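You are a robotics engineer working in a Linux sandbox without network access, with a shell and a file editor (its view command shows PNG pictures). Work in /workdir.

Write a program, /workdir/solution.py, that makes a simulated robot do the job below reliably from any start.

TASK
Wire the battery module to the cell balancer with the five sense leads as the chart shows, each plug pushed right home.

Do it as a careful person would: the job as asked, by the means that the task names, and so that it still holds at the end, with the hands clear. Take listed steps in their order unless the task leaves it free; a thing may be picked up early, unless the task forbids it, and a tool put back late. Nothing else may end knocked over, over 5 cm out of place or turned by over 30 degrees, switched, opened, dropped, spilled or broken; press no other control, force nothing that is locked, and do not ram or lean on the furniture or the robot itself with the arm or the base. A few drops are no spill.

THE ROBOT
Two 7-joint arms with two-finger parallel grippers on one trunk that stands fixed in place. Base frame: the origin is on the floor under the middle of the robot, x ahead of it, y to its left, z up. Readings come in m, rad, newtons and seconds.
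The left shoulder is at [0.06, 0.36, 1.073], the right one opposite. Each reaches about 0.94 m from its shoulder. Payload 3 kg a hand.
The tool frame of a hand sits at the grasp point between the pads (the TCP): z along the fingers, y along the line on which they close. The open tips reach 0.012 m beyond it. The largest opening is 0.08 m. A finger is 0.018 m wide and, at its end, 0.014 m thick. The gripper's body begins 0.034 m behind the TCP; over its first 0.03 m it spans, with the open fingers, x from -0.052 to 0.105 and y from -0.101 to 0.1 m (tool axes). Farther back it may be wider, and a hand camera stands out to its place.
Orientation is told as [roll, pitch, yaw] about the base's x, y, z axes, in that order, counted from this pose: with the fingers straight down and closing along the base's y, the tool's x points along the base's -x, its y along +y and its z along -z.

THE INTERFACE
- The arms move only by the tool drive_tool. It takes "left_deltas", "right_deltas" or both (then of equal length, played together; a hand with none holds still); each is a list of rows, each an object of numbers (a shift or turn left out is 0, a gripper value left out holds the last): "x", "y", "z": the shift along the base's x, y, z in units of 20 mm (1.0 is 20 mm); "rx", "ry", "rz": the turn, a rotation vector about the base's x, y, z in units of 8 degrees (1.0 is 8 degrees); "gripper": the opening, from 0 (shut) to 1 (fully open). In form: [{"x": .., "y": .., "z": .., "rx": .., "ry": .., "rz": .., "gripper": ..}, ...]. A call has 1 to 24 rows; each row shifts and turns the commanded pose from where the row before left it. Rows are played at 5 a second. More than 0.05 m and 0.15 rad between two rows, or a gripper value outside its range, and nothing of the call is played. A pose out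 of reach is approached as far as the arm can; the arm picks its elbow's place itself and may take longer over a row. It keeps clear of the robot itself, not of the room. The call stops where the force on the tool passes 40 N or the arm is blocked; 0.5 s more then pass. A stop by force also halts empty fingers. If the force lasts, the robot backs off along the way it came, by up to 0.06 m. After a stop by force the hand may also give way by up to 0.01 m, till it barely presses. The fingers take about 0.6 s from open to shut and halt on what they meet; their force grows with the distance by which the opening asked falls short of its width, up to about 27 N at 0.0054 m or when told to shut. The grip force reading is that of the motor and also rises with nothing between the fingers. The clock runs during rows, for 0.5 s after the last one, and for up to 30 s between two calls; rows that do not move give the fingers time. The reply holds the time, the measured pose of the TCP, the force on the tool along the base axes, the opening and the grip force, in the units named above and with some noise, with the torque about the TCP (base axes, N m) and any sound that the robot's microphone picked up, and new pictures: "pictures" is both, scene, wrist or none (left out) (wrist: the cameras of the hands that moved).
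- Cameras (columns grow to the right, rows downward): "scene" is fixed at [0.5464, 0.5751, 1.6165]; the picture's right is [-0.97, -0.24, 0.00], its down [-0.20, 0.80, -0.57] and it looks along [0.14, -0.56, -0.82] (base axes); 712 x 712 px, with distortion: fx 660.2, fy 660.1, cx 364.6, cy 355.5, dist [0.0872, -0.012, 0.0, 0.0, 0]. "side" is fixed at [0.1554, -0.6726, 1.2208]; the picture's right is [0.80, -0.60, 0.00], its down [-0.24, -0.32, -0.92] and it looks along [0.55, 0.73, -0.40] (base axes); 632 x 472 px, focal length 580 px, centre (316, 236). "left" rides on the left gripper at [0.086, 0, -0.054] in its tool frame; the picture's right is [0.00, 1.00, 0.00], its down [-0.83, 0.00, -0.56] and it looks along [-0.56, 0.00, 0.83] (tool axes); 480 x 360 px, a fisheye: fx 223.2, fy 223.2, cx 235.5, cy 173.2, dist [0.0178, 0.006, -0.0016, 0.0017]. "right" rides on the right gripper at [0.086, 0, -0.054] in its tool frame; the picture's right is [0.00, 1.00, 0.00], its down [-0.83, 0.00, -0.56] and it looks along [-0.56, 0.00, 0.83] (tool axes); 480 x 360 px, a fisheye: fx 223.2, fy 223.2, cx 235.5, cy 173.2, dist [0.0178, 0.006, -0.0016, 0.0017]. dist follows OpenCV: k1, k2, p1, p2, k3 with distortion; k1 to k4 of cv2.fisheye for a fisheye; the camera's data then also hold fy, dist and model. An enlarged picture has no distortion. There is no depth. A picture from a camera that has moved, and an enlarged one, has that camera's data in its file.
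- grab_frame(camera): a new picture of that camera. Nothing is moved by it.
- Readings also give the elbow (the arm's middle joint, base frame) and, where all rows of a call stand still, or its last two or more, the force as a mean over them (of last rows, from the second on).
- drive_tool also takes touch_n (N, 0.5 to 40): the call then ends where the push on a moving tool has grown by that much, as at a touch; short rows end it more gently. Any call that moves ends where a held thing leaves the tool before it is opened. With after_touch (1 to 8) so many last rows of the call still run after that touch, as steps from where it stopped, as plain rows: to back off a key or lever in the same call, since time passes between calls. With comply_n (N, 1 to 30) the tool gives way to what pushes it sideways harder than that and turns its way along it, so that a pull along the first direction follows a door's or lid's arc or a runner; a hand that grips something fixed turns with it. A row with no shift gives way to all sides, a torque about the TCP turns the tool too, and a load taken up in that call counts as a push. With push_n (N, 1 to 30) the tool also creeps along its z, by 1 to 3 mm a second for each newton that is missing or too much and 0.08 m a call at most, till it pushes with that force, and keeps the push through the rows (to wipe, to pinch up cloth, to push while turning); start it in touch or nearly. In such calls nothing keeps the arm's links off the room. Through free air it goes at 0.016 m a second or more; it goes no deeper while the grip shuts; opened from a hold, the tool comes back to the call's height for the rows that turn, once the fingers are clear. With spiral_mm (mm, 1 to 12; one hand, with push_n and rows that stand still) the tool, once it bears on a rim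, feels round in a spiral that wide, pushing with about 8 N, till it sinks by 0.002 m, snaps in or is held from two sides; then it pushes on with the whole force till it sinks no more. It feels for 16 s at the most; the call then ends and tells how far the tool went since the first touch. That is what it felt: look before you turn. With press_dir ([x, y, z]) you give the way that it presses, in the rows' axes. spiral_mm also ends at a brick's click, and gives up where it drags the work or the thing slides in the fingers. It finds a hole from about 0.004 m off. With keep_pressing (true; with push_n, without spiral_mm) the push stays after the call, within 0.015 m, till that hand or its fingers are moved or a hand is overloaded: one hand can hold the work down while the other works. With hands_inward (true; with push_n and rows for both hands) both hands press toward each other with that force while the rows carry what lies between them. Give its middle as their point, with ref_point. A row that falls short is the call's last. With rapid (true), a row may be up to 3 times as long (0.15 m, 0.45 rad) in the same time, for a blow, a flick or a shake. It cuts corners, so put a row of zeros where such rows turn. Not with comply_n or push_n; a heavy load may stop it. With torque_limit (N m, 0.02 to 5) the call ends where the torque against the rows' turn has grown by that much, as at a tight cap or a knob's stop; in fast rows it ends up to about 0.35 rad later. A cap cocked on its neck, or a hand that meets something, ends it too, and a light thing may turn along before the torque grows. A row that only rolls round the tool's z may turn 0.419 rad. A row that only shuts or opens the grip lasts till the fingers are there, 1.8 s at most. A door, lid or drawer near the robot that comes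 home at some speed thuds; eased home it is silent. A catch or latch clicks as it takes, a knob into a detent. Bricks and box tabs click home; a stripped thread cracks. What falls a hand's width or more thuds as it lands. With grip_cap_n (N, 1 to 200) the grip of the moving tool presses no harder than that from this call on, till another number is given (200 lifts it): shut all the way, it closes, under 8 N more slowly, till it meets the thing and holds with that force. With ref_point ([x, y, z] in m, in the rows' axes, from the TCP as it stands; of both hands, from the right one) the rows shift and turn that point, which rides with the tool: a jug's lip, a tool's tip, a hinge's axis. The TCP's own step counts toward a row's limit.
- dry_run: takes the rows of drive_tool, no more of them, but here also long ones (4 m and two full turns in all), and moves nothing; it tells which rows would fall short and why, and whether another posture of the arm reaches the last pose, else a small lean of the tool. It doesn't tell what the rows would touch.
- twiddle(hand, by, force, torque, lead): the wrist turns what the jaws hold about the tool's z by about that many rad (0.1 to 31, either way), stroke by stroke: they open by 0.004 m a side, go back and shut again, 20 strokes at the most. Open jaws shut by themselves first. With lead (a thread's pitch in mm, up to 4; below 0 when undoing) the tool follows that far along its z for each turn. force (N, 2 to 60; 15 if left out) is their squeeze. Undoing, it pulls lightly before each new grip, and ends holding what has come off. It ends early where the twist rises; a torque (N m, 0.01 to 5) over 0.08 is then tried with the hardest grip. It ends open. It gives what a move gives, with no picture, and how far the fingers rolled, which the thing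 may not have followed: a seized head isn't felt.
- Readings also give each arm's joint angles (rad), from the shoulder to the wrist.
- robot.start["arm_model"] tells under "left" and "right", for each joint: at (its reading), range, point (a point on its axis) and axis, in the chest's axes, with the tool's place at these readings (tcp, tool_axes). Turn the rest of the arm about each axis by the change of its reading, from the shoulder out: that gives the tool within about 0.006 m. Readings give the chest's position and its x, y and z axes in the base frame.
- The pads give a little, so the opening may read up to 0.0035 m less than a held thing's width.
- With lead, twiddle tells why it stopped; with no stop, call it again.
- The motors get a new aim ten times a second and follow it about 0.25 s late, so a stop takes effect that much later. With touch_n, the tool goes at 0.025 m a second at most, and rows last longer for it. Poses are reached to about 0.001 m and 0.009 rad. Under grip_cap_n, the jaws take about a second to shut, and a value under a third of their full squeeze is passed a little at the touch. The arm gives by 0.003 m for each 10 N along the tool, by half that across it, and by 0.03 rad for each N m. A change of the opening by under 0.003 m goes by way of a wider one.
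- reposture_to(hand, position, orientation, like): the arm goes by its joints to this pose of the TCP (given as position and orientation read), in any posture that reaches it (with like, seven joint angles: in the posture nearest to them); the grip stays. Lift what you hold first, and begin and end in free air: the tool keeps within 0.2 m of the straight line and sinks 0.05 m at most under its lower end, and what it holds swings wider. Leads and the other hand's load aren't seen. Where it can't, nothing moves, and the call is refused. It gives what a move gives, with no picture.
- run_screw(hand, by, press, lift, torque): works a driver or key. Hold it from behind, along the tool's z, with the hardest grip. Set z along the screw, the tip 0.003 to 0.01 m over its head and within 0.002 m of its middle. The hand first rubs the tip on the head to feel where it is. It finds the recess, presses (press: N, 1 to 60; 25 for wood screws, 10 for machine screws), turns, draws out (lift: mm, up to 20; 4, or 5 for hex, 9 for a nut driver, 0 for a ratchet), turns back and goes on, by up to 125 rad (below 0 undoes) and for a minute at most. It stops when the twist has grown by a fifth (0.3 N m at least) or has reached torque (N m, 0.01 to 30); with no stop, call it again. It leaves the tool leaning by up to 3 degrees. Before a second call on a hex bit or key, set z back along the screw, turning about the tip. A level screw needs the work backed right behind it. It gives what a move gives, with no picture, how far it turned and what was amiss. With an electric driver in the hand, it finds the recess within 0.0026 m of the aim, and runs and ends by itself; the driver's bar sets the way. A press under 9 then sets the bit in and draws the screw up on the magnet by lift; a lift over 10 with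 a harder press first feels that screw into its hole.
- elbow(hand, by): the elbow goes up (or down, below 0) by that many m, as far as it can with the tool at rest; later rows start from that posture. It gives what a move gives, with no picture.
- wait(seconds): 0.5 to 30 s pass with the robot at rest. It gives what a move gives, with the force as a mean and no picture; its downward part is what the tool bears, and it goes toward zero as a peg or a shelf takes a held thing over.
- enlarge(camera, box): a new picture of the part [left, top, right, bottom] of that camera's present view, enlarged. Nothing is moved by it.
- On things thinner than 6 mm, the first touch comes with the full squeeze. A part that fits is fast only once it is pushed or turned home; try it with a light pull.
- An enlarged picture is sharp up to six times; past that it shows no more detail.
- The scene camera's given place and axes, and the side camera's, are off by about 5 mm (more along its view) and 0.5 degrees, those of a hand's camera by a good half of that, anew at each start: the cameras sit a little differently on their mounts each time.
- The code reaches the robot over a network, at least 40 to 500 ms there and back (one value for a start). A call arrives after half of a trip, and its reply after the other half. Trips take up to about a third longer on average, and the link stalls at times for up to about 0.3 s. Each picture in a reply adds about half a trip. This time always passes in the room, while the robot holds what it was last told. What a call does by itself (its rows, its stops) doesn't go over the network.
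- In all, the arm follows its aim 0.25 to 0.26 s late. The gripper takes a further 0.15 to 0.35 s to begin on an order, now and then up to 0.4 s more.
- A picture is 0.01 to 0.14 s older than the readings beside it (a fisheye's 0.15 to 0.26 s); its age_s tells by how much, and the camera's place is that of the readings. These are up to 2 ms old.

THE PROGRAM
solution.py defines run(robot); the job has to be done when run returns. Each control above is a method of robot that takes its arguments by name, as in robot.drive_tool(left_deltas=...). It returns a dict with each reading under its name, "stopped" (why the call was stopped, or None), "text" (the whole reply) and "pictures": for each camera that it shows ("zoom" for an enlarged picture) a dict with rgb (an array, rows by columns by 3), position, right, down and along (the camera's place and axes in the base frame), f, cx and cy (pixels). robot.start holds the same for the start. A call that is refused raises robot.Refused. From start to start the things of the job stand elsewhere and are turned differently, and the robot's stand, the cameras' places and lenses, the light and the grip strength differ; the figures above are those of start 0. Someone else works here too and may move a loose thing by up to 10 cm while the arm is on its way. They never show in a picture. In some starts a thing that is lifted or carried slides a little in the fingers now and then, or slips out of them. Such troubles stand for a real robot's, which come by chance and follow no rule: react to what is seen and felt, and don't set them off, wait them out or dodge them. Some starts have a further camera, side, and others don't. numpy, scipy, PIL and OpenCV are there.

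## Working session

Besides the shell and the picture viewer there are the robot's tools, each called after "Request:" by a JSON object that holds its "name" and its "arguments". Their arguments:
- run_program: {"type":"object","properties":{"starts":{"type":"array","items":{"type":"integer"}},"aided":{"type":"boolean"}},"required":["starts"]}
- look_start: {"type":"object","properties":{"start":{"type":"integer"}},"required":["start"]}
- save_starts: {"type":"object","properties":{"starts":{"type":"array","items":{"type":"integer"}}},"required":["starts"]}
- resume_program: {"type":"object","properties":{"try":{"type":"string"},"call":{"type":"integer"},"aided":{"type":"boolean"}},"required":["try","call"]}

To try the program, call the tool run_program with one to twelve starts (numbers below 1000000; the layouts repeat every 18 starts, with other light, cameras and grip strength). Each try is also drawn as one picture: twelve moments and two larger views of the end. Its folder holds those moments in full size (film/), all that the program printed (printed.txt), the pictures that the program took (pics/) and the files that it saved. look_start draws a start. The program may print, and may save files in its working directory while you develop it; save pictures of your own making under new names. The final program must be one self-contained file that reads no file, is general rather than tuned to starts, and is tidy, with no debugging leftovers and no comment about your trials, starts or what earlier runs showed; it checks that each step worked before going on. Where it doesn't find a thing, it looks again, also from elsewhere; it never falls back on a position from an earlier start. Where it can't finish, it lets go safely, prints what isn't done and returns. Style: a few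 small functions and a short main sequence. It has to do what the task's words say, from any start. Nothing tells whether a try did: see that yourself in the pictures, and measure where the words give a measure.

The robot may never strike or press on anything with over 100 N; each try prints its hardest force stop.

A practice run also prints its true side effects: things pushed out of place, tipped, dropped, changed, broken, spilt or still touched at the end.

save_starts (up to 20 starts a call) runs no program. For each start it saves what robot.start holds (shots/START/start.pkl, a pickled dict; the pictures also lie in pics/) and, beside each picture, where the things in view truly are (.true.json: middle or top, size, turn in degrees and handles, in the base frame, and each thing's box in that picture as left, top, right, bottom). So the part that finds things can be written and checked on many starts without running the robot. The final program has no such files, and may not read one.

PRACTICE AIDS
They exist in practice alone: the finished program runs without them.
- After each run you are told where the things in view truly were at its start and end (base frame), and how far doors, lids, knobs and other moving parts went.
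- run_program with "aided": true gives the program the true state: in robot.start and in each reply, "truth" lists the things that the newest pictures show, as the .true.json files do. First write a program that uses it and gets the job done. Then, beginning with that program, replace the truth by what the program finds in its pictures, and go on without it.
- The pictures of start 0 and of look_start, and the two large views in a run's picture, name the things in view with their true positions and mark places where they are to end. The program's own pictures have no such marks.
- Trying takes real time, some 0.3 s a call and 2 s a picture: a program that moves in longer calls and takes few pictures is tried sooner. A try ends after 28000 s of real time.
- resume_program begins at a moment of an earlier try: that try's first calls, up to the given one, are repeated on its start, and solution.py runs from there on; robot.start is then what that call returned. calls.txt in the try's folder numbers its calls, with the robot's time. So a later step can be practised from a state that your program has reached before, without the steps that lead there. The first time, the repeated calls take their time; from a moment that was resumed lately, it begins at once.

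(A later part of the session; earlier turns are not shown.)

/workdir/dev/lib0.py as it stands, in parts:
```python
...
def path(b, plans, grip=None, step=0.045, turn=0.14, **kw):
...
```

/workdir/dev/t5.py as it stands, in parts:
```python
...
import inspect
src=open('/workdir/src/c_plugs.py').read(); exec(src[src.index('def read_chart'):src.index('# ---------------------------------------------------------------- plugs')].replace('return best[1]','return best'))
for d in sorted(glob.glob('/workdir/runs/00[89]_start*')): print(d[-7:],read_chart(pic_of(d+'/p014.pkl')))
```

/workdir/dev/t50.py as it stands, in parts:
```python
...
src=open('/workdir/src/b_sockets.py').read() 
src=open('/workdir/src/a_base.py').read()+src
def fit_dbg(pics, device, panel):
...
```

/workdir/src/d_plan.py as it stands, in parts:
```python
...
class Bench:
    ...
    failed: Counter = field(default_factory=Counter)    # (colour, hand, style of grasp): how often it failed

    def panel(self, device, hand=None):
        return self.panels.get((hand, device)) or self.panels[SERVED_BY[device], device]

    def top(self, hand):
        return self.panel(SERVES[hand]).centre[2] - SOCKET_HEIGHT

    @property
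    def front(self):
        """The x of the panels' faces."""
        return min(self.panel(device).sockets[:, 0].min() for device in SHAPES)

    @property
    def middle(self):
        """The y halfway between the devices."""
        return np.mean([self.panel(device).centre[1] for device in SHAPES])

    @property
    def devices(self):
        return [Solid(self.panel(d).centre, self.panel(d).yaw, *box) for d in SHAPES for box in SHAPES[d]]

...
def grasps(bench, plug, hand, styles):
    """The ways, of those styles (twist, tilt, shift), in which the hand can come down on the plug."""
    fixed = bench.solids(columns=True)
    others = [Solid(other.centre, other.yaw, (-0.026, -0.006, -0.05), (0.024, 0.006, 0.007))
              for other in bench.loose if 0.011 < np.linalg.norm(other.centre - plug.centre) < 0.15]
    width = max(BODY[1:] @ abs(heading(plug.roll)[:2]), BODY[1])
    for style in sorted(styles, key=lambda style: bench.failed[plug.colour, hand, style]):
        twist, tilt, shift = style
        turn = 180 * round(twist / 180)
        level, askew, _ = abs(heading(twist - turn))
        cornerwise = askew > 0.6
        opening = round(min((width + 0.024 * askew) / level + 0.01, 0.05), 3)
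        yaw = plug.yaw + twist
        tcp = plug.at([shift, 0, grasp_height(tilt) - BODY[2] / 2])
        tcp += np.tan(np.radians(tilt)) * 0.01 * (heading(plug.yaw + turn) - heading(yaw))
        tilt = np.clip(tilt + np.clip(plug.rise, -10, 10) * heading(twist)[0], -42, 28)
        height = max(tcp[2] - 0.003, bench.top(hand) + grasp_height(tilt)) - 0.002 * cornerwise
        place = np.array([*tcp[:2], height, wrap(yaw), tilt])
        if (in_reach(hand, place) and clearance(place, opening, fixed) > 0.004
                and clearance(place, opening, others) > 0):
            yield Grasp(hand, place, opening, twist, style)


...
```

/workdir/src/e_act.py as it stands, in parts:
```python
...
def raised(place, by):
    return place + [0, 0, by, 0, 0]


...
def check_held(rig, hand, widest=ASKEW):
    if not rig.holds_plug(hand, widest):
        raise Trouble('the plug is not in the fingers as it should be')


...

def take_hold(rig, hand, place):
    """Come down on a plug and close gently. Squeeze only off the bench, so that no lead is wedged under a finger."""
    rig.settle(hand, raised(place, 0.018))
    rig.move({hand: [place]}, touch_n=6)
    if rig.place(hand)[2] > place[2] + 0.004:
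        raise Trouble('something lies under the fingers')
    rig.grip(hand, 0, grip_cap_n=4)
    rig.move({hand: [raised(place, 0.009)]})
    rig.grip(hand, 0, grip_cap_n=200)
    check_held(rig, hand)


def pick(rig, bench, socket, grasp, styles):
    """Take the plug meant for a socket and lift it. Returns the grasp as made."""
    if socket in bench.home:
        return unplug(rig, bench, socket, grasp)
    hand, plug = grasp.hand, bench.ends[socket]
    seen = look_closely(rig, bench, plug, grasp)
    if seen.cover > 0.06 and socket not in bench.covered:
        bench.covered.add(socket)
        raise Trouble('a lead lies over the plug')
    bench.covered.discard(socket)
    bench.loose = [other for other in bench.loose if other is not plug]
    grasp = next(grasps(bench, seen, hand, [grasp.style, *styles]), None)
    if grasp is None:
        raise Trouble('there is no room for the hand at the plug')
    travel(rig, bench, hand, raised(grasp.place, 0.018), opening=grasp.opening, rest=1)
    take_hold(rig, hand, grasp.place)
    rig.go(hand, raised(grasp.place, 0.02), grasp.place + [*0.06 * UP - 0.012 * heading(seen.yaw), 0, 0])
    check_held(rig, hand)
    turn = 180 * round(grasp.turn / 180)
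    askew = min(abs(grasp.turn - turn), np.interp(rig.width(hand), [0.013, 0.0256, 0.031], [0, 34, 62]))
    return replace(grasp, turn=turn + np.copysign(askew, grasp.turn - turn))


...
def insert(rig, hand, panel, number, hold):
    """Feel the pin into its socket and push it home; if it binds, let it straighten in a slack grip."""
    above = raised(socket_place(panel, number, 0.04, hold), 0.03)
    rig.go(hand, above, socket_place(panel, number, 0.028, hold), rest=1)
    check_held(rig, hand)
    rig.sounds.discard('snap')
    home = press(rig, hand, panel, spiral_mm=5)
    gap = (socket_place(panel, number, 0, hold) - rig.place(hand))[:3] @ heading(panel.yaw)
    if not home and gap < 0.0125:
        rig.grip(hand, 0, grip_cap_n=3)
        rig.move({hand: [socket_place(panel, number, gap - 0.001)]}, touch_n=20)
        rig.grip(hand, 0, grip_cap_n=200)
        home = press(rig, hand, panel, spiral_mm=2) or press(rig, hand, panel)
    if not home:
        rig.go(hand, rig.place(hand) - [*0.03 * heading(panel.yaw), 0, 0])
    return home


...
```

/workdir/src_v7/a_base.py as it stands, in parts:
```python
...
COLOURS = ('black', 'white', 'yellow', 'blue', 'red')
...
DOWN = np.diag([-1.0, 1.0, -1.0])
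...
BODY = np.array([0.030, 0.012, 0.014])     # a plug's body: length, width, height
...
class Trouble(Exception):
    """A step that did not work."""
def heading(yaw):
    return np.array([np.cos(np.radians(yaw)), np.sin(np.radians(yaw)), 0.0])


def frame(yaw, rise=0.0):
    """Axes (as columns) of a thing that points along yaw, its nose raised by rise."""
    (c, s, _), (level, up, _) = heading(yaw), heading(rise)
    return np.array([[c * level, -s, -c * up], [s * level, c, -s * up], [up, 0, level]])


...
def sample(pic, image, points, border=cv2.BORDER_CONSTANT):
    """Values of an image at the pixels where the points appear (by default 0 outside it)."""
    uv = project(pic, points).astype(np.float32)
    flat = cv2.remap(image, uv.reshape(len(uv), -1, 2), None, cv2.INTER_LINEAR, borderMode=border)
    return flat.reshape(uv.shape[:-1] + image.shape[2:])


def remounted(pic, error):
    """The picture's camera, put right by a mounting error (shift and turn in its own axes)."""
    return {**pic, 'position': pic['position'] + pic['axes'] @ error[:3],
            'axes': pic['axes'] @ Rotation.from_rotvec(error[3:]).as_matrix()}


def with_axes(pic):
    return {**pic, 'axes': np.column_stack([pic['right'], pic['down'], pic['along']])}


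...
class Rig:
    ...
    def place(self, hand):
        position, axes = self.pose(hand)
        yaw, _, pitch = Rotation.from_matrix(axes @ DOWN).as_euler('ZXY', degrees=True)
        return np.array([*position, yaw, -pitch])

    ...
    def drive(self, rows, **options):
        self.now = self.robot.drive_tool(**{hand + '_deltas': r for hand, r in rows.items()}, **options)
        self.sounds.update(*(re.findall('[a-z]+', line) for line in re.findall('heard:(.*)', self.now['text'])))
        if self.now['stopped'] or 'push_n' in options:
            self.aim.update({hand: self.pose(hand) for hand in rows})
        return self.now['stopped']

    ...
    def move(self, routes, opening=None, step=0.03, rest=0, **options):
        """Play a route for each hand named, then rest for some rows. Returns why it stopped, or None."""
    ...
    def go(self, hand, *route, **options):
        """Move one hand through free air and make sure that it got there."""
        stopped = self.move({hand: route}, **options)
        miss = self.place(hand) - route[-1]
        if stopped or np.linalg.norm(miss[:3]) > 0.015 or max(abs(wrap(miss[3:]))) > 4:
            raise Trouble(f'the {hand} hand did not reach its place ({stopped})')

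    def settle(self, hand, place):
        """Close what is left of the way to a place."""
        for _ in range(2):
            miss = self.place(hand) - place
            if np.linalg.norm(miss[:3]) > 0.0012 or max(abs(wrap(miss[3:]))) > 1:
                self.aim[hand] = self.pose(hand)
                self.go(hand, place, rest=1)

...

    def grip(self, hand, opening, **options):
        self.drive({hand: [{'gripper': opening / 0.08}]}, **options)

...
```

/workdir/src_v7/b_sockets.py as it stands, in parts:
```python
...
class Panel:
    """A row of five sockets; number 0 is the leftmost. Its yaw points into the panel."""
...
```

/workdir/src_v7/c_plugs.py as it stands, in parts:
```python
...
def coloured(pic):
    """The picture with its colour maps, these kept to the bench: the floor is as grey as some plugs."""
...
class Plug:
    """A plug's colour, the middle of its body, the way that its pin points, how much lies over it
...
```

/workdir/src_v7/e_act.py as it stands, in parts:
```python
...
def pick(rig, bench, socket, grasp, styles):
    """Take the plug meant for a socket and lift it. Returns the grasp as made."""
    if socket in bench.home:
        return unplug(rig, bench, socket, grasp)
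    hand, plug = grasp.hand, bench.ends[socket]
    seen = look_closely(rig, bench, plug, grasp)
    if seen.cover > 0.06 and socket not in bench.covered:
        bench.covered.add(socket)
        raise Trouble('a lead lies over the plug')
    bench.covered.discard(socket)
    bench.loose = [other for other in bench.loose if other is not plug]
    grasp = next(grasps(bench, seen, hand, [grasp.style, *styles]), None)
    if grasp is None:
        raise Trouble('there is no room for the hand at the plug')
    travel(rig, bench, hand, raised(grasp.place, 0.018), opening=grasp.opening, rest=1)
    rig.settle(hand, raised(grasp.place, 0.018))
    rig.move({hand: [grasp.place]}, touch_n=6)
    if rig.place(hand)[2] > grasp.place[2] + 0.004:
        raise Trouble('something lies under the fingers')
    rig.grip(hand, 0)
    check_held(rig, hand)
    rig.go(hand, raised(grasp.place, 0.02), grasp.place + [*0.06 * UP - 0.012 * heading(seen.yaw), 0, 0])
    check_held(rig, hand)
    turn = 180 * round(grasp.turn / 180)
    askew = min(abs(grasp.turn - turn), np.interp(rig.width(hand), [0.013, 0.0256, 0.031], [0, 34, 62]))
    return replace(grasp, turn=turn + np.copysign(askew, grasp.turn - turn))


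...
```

View /workdir/view/a.png

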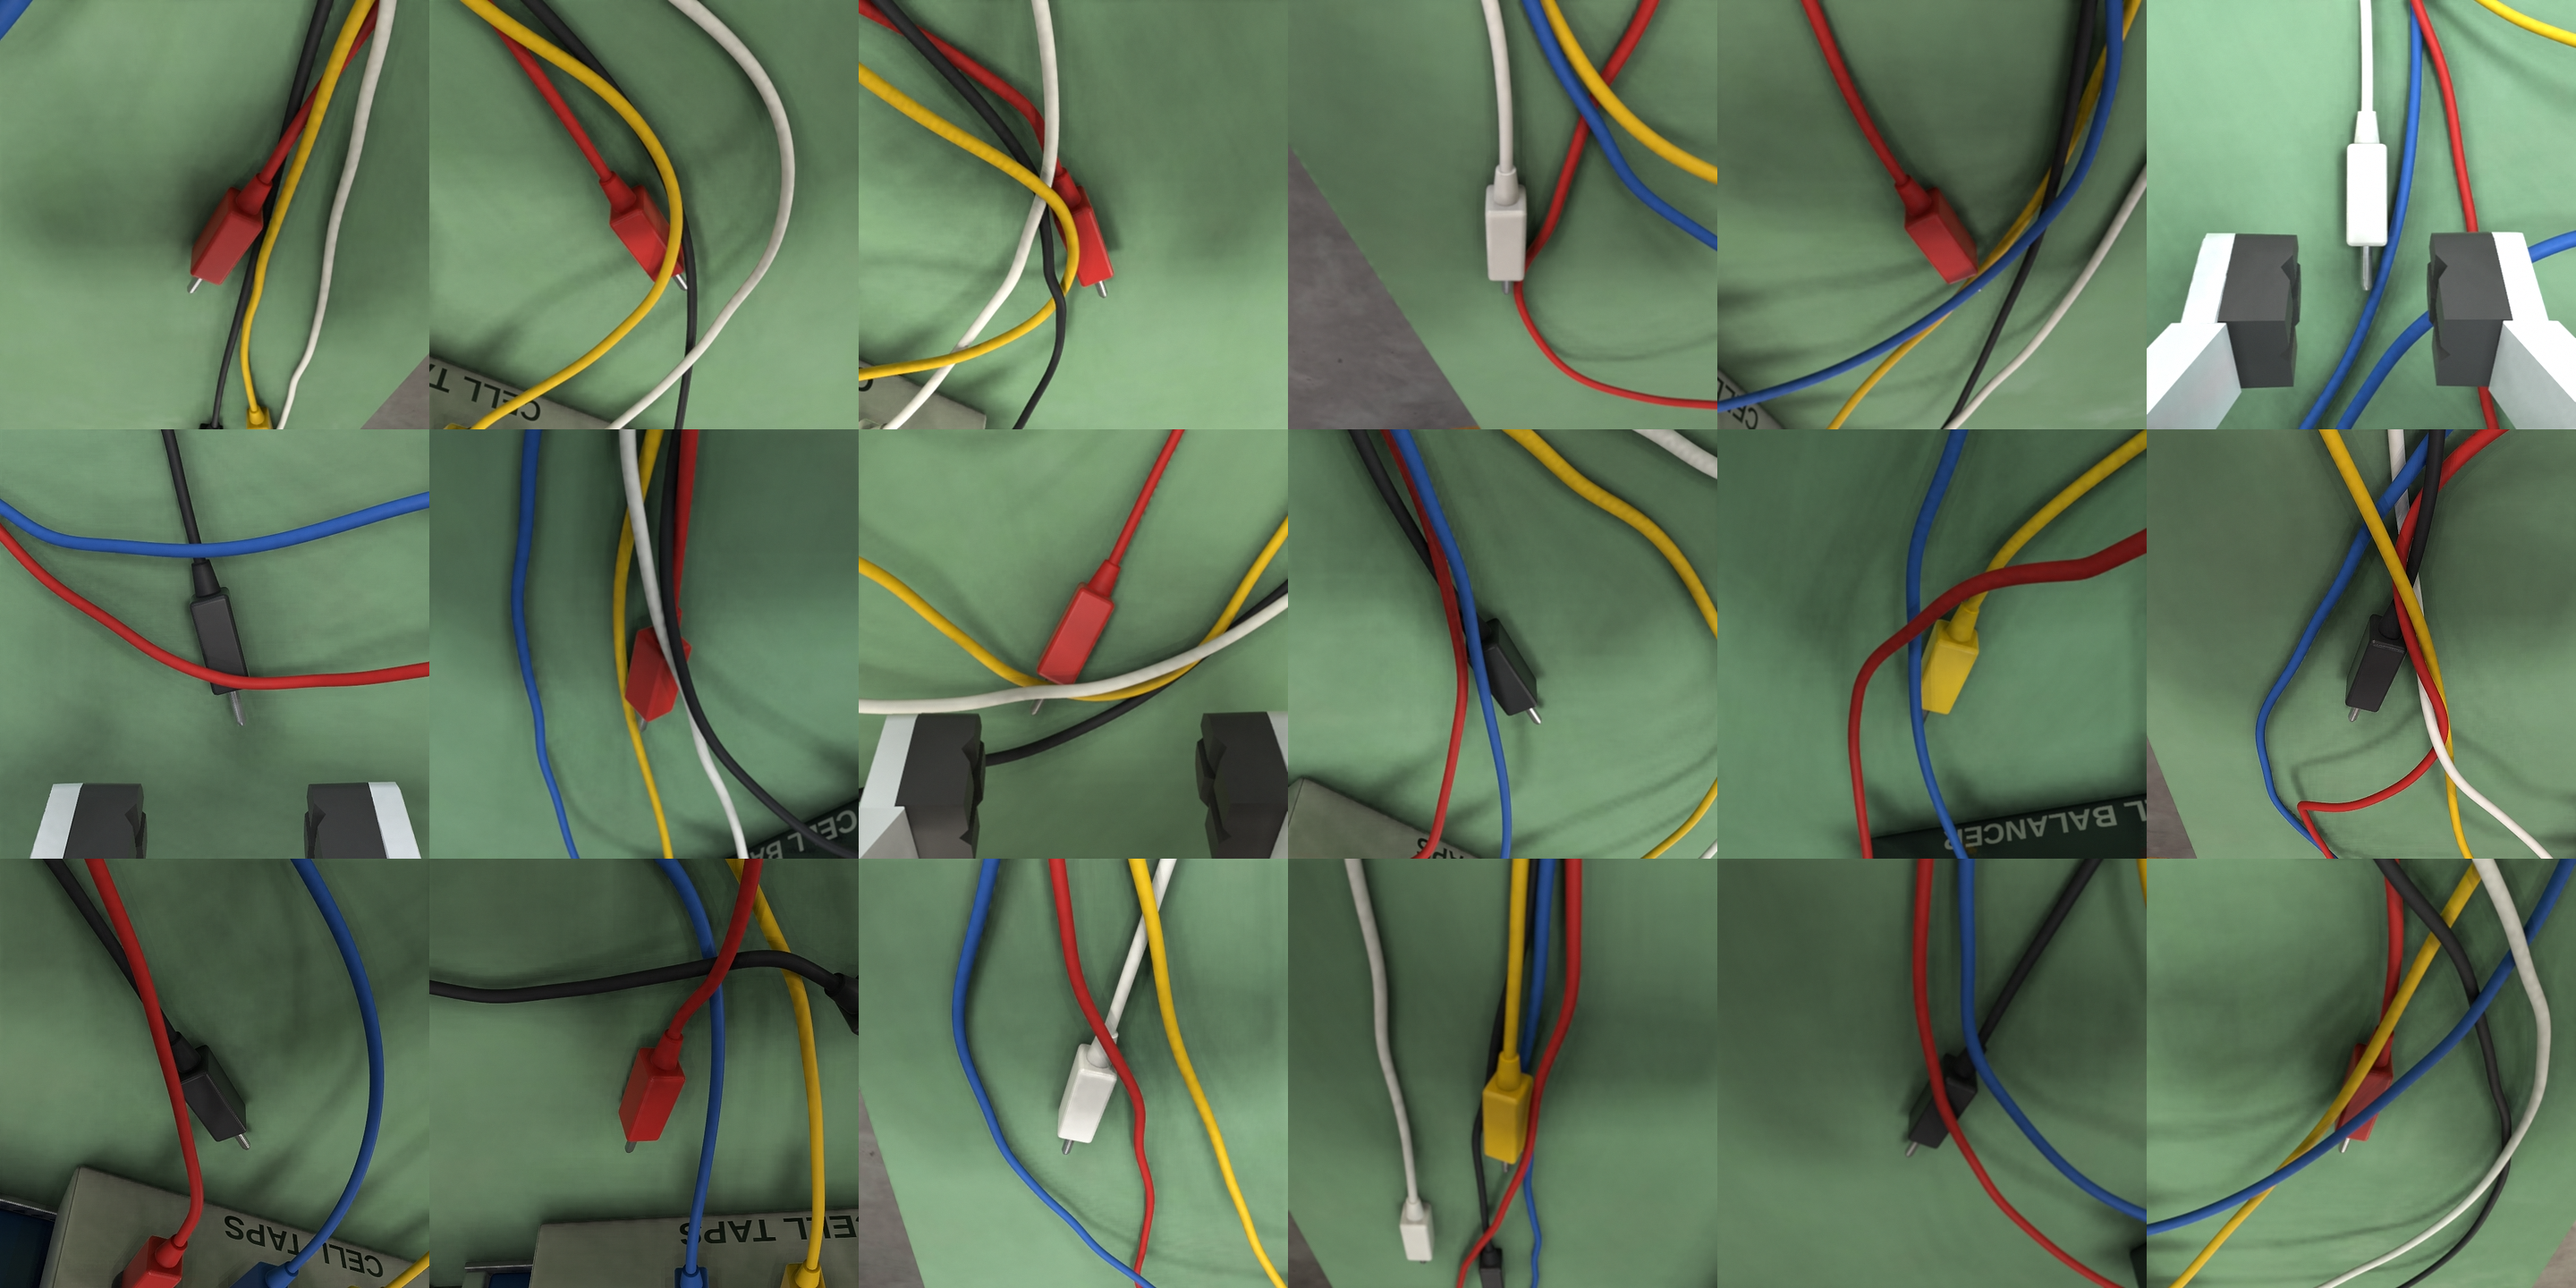

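```bash
cd /workdir && cat > dev/t59.py <<'E'
import glob,re,numpy as np,sys,pickle,os
from multiprocessing import Pool
exec(''.join(open(f).read() for f in sorted(glob.glob('/workdir/src/*.py'))))
P=re.compile(r'(\d+) ([\d.]+) drive ([lr]) (\d+) (\[.*?\]) (\[.*?\]) F (\[.*?\]) w ([-\d.]+) q \[.*?\](.*)')
def cases(f):
    L=open(f).read().split('\n'); err={}; enl=[]; step=''
    for i,l in enumerate(L):
        g=re.match(r'# (left|right) \w+ Panel.*\) \[(.*)\] \d',l)
        if g: err[g[1]]=np.array(g[2].split(),float)/1e3
        g=re.match(r'(\d+) enlarge (\w+)',l)
        if g: enl.append((int(g[1]),g[2]))
        if l.startswith('# STEP'): step=l[7:]
        if not l.startswith('# guess'): continue
        g=re.match(r'# fit ([a-z]+)\[(.*)\] y(\S+) p(\S+) r(\S+) c(\S+)',L[i-1])
        if not g: continue
        plug=Plug(g[1],np.array(g[2].split(),float)/1e3,*map(float,g.groups()[2:]))
        seq=[];tr=''
        for m in L[i+1:]:
            if m.startswith(('# ends','# guess')): break
            if m.startswith('# TROUBLE') and not tr: tr=m[10:50]
            g=P.match(m)
            if g: seq.append(dict(n=int(g[1]),h=g[3],rows=int(g[4]),p=eval(g[5]),o=eval(g[6]),F=eval(g[7]),w=float(g[8]),x=g[9]))
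        seq=[s for s in seq if s['h']==enl[-1][1][0]]
        k=[j for j in range(1,len(seq)) if seq[j]['w']<seq[j-1]['w']-0.002 and seq[j]['p'][2]<0.785 and seq[j]['rows']==1]
        if not k: continue
        j=k[0]; d=seq[j-1]
        later=[s for s in seq[j+1:] if s['p'][0]<0.735 or s['p'][2]>0.82]
        bad=any('passed its limit' in s['x'] for s in seq[j:]) or any(np.hypot(*s['F'][:2])>6 for s in later)
        yield dict(dir=os.path.dirname(f),n=seq[j]['n'],pics=[e[0] for e in enl[-2:]],err=err[enl[-1][1]],plug=plug,place=np.array([*d['p'],d['o'][2],-d['o'][1]]),opening=d['w'],w=seq[j]['w'],bad=bad,tr=tr,step=step,hand=enl[-1][1])
def load(c): return [coloured(remounted(with_axes(pickle.load(open(f"{c['dir']}/p{n:03d}.pkl",'rb'))[0]['pictures']['zoom']),c['err'])) for n in c['pics']]
def score(c):
    try: pics=load(c)
    except FileNotFoundError: return None
    out=[]
    for zlo,extra,xh in ((-0.004,0.001,0.009),(-0.03,0.001,0.009),(-0.03,0.003,0.012)):
        g=np.mgrid[-xh:xh+1e-4:0.003,-c['opening']/2-extra:c['opening']/2+extra:0.0015,zlo:0.0121:0.002].reshape(3,-1).T
        pts=c['place'][:3]+g@(frame(*c['place'][3:])@DOWN).T
        occ={col:np.min([sample(p,p['maps'][col],pts) for p in pics],0) for col in COLOURS if col!=c['plug'].colour}
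        out.append(int((np.max(list(occ.values()),0)>0.6).sum()))
    return out
if __name__=='__main__':
    C=[c for f in sorted(glob.glob('/workdir/runs/02[1-69]_*/log.txt')+glob.glob('/workdir/runs/034*/log.txt')) for c in cases(f)]
    with Pool(os.cpu_count()) as p: S=p.map(score,C,8)
    for c,s in zip(C,S): c['s']=s
    C=[c for c in C if c['s']]; pickle.dump(C,open('/tmp/cases.pkl','wb'))
    for c in C: c['bad']=c['bad'] or ('034' in c['dir'] and abs(c['plug'].roll)<20 and 0.013<c['w']<0.02)
    print(len(C))
    for c in C:
        if c['bad']: print(c['dir'][-12:],c['n'],c['s'],c['plug'].cover,c['step'])
    for k in range(3):
        print([(t,sum(c['s'][k]>t for c in C if c['bad']),sum(c['s'][k]>t for c in C if not c['bad'])) for t in (0,5,10,20,40,80)])
E
nproc; time python3 dev/t59.py
```

```text
2
1368
021_start203 335 [33, 33, 79] 0.03 ('balancer', 1) plug_in right (15, 18.0, -0.005)
021_start217 311 [142, 176, 222] 0.22 ('module', 4) plug_in left (15, 18.0, -0.005)
021_start257 378 [80, 137, 183] 0.11 ('balancer', 4) plug_in right (15, 18.0, -0.005)
023_start315 138 [64, 64, 97] 0.0 ('balancer', 2) plug_in right (0, 18.0, -0.005)
023_start315 246 [112, 384, 541] 0.01 ('module', 4) shift left (28, -32, 0.004)
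023_start315 262 [0, 24, 53] 0.0 ('module', 4) plug_in left (0, 18.0, -0.005)
024_start315 277 [107, 131, 170] 0.18 ('balancer', 0) plug_in right (28, 18.0, -0.005)
024_start330 295 [163, 196, 254] 0.05 ('module', 0) plug_in left (-28, 18.0, -0.005)
025_start336 382 [23, 72, 129] 0.07 ('balancer', 2) plug_in right (28, 18.0, -0.005)
026_start347 284 [110, 111, 177] 0.01 ('balancer', 0) plug_in right (15, 18.0, -0.005)
026_start348 310 [0, 106, 133] 0.0 ('module', 0) plug_in left (-28, 18.0, -0.005)
026_start348 339 [0, 30, 103] 0.0 ('module', 4) plug_in left (15, 18.0, -0.005)
026_start348 416 [0, 0, 0] 0.0 ('module', 3) plug_in left (0, 18.0, -0.005)
026_start351 289 [53, 65, 98] 0.08 ('balancer', 0) plug_in right (28, 18.0, -0.005)
034_start412 113 [0, 0, 11] 0.0 ('module', 4) plug_in left (0, 18.0, -0.005)
034_start413 245 [51, 57, 74] 0.0 ('module', 4) plug_in left (28, 18.0, -0.005)
034_start413 260 [0, 0, 1] 0.0 ('module', 0) plug_in left (-28, 18.0, -0.005)
034_start413 342 [128, 147, 209] 0.14 ('module', 4) plug_in left (-28, 18.0, -0.005)
034_start413 463 [240, 268, 354] 0.14 ('module', 4) plug_in left (-15, 18.0, -0.005)
034_start415 165 [43, 47, 91] 0.0 ('module', 2) plug_in left (0, 18.0, -0.005)
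034_start415 272 [53, 53, 59] 0.0 ('balancer', 1) plug_in left (0, 18.0, -0.005)
034_start415 309 [0, 0, 0] 0.0 ('module', 0) plug_in left (0, 18.0, -0.005)
034_start415 351 [23, 23, 46] 0.0 ('module', 4) plug_in left (-28, 18.0, -0.005)
034_start416 208 [39, 41, 61] 0.0 ('balancer', 2) plug_in right (0, 18.0, -0.005)
034_start418 239 [69, 91, 133] 0.0 ('balancer', 1) shift right (0, -42, 0.011)
034_start418 346 [46, 46, 68] 0.0 ('module', 0) haul left (0, 18.0, -0.005)
[(0, 19, 481), (5, 19, 378), (10, 19, 335), (20, 19, 228), (40, 15, 140), (80, 7, 80)]
[(0, 22, 542), (5, 22, 438), (10, 22, 389), (20, 22, 302), (40, 18, 208), (80, 10, 123)]
[(0, 24, 672), (5, 23, 513), (10, 23, 472), (20, 22, 403), (40, 22, 284), (80, 15, 178)]
real	1m10.135s
user	2m5.468s
sys	0m10.567s
```

```bash
cd /workdir && python3 - <<'E'
exec(open('dev/t59.py').read().split("if __name__")[0])
C=[c for c in pickle.load(open('/tmp/cases.pkl','rb')) if '034' in c['dir']]
print(np.percentile([c['w'] for c in C if c['w']<0.0126],[0,1,10,50,90,99,100]))
for c in sorted(C,key=lambda c:c['w']):
    if 0.0124<c['w']<0.026 or abs(c['plug'].roll)>15:
        L=[P.match(l) for l in open(c['dir']+'/log.txt')]; w=[g[8] for g in L if g and c['n']<=int(g[1])<=c['n']+4]
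        print(c['dir'][-3:],c['n'],c['w'],'roll',c['plug'].roll,c['s'],w,c['bad'],c['tr'][:20],c['step'][-20:])
E
```

```text
[0.0112 0.0113 0.0115 0.0117 0.012  0.0122 0.0123]
412 113 0.0131 roll 0.0 [0, 0, 11] ['0.0131', '0.0115', '0.0106', '0.0106', '0.0106'] False  ft (0, 18.0, -0.005)
415 165 0.0135 roll -1.0 [43, 47, 91] ['0.0135', '0.0135', '0.0114', '0.0114', '0.0114'] False  ft (0, 18.0, -0.005)
418 449 0.0136 roll -92.0 [0, 50, 77] ['0.0136', '0.0136', '0.013', '0.013', '0.013'] False   (-15, 18.0, -0.005)
419 188 0.0136 roll 87.0 [0, 0, 0] ['0.0136', '0.0136', '0.0137', '0.0137', '0.0137'] False  ht (0, 18.0, -0.005)
412 192 0.0137 roll 90.0 [0, 0, 0] ['0.0137', '0.0137', '0.0131', '0.0131', '0.0131'] False  ht (0, 18.0, -0.005)
412 250 0.0137 roll -87.0 [0, 0, 0] ['0.0137', '0.0137', '0.0132', '0.0132', '0.0133'] False  ft (0, 18.0, -0.005)
413 260 0.0138 roll -0.0 [0, 0, 1] ['0.0138', '0.0138', '0.013', '0.013', '0.013'] False   (-28, 18.0, -0.005)
415 309 0.0138 roll -2.0 [0, 0, 0] ['0.0138', '0.0138', '0.013', '0.013', '0.013'] False  ft (0, 18.0, -0.005)
415 351 0.0138 roll -3.0 [23, 23, 46] ['0.0138', '0.0138', '0.0124', '0.0124', '0.0124'] True the left hand did no  (-28, 18.0, -0.005)
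416 292 0.0138 roll 86.0 [4, 4, 29] ['0.0138', '0.0138', '0.0133', '0.0133', '0.0133'] False  ft (0, 18.0, -0.005)
417 208 0.0138 roll 86.0 [0, 0, 0] ['0.0138', '0.0138', '0.013', '0.013', '0.013'] False  ht (0, 18.0, -0.005)
418 174 0.0138 roll 90.0 [0, 0, 0] ['0.0138', '0.0138', '0.0132', '0.0132', '0.0132'] False  ht (0, 18.0, -0.005)
418 287 0.0138 roll -88.0 [0, 0, 0] ['0.0138', '0.0138', '0.0128', '0.0128', '0.0128'] False  ft (0, 18.0, -0.005)
418 389 0.0138 roll -88.0 [0, 0, 0] ['0.0138', '0.0138', '0.0131', '0.0131', '0.0131'] False  ft (0, 18.0, -0.005)
422 209 0.0138 roll -87.0 [0, 0, 0] ['0.0138', '0.0138', '0.0129', '0.0129', '0.0129'] False  ft (0, 18.0, -0.005)
422 290 0.0138 roll 86.0 [0, 0, 0] ['0.0138', '0.0138', '0.013', '0.013', '0.013'] False  ht (0, 18.0, -0.005)
426 270 0.0138 roll 89.0 [0, 0, 0] ['0.0138', '0.0138', '0.0129', '0.0129', '0.0129'] False  t (15, 18.0, -0.005)
415 408 0.0139 roll -58.0 [12, 12, 42] ['0.0139', '0.0139', '0.0133', '0.0133', '0.0133'] False   (-15, 18.0, -0.005)
417 128 0.0139 roll 86.0 [12, 12, 17] ['0.0139', '0.0139', '0.0131', '0.0131', '0.0132'] False  t (28, 18.0, -0.005)
419 291 0.0139 roll 88.0 [0, 0, 0] ['0.0139', '0.0139', '0.0129', '0.0129', '0.0129'] False  ht (0, 18.0, -0.005)
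418 346 0.014 roll -9.0 [46, 46, 68] ['0.014', '0.014', '0.0131', '0.0131', '0.0218'] False  ft (0, 18.0, -0.005)
426 250 0.014 roll 78.0 [1, 1, 21] ['0.014', '0.014', '0.0134', '0.0134', '0.0134'] False  t left (0, 0, 0.011)
413 413 0.0141 roll -76.0 [0, 0, 0] ['0.0141', '0.0141', '0.0133', '0.0133', '0.0134'] False  ft (0, 18.0, -0.005)
413 245 0.0142 roll -0.0 [51, 57, 74] ['0.0142', '0.0142', '0.001', '0.0217', '0.0217'] False the plug is not in t t (28, 18.0, -0.005)
416 208 0.0142 roll -0.0 [39, 41, 61] ['0.0142', '0.0142', '0.0113', '0.0113', '0.0111'] False  ht (0, 18.0, -0.005)
414 135 0.0144 roll -66.0 [4, 4, 5] ['0.0144', '0.0143', '0.0134', '0.0134', '0.0135'] False  ft (0, 18.0, -0.005)
413 342 0.0146 roll -2.0 [128, 147, 209] ['0.0146', '0.0145', '0.0121', '0.0122', '0.0219'] True the left hand did no  (-28, 18.0, -0.005)
418 239 0.0148 roll 4.0 [69, 91, 133] ['0.0148', '0.0148', '0.0112', '0.0112', '0.0112'] False  ight (0, -42, 0.011)
413 463 0.0158 roll -14.0 [240, 268, 354] ['0.0158', '0.0158', '0.0108', '0.0108', '0.0107'] True   (-15, 18.0, -0.005)
415 272 0.0162 roll -0.0 [53, 53, 59] ['0.0162', '0.0112', '0.0001', '0.022', '0.022'] True the plug is not in t ft (0, 18.0, -0.005)
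426 112 0.0172 roll 67.0 [1, 11, 12] ['0.0172', '0.0172', '0.0164', '0.0161', '0.0161'] False the plug is not in t ht (0, 18.0, -0.005)
415 389 0.0178 roll -58.0 [3, 3, 37] ['0.0178', '0.0178', '0.0167', '0.0167', '0.0167'] False the plug is not in t t (15, 18.0, -0.005)
415 371 0.0183 roll -46.0 [0, 0, 0] ['0.0183', '0.0183', '0.0171', '0.0171', '0.0171'] False the plug is not in t ft (0, 18.0, -0.005)
421 322 0.025 roll -3.0 [236, 248, 313] ['0.025', '0.0174', '0.0069', '0.0218', '0.0218'] False the plug is not in t ft (-15, -20, 0.011)
```

```bash
cd /workdir && python3 - <<'E'
import re
def sub(p,old,new):
    s=open(p).read(); assert s.count(old)==1,(p,old,s.count(old)); open(p,'w').write(s.replace(old,new))
p='src/e_act.py'; s=open(p).read()
a=s.index('def take_hold'); b=s.index('def pick(')
s=s[:a]+'''def come_down(rig, hand, place):
    rig.move({hand: [place]}, touch_n=6)
    if rig.place(hand)[2] > place[2] + 0.004:
        raise Trouble('something lies under the fingers')


def take_hold(rig, hand, place, width):
    """Feel a plug's width before squeezing it. If a lead is caught beside it, let that out, and slide
    the fingers down the plug's sides so that they push it away."""
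    rig.settle(hand, raised(place, 0.018))
    come_down(rig, hand, place)
    for rise in 0.007, 0.02:
        rig.grip(hand, 0, force=4)
        if not 0.0008 < rig.width(hand) - width < 0.01:
            break
        rig.grip(hand, rig.width(hand) + 0.005)
        rig.go(hand, raised(place, rise))
        rig.grip(hand, width + 0.003)
        come_down(rig, hand, place)
    rig.grip(hand, 0)
    check_held(rig, hand)


'''+s[b:]
open(p,'w').write(s)
sub(p,"take_hold(rig, hand, grasp.place)\n","take_hold(rig, hand, grasp.place, seen.width)\n")
sub(p,"rig.grip(hand, 0, grip_cap_n=3)","rig.grip(hand, 0, force=3)")
sub(p,"rig.grip(hand, 0, grip_cap_n=200)","rig.grip(hand, 0)")
sub('src/a_base.py','''    def grip(self, hand, opening, **options):
        self.drive({hand: [{'gripper': opening / 0.08}]}, **options)''','''    def grip(self, hand, opening, force=200):
        self.drive({hand: [{'gripper': opening / 0.08}]}, grip_cap_n=force)''')
sub('src/d_plan.py',"    width = max(BODY[1:] @ abs(heading(plug.roll)[:2]), BODY[1])\n","")
sub('src/d_plan.py',"min((width + 0.024","min((plug.width + 0.024")
sub('src/c_plugs.py','''    @property
    def parts(self):''','''    @property
    def width(self):
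        return BODY[1:] @ abs(heading(self.roll)[:2])

    @property
    def parts(self):''')
E
./mk.sh
```

```text
(no output)
```

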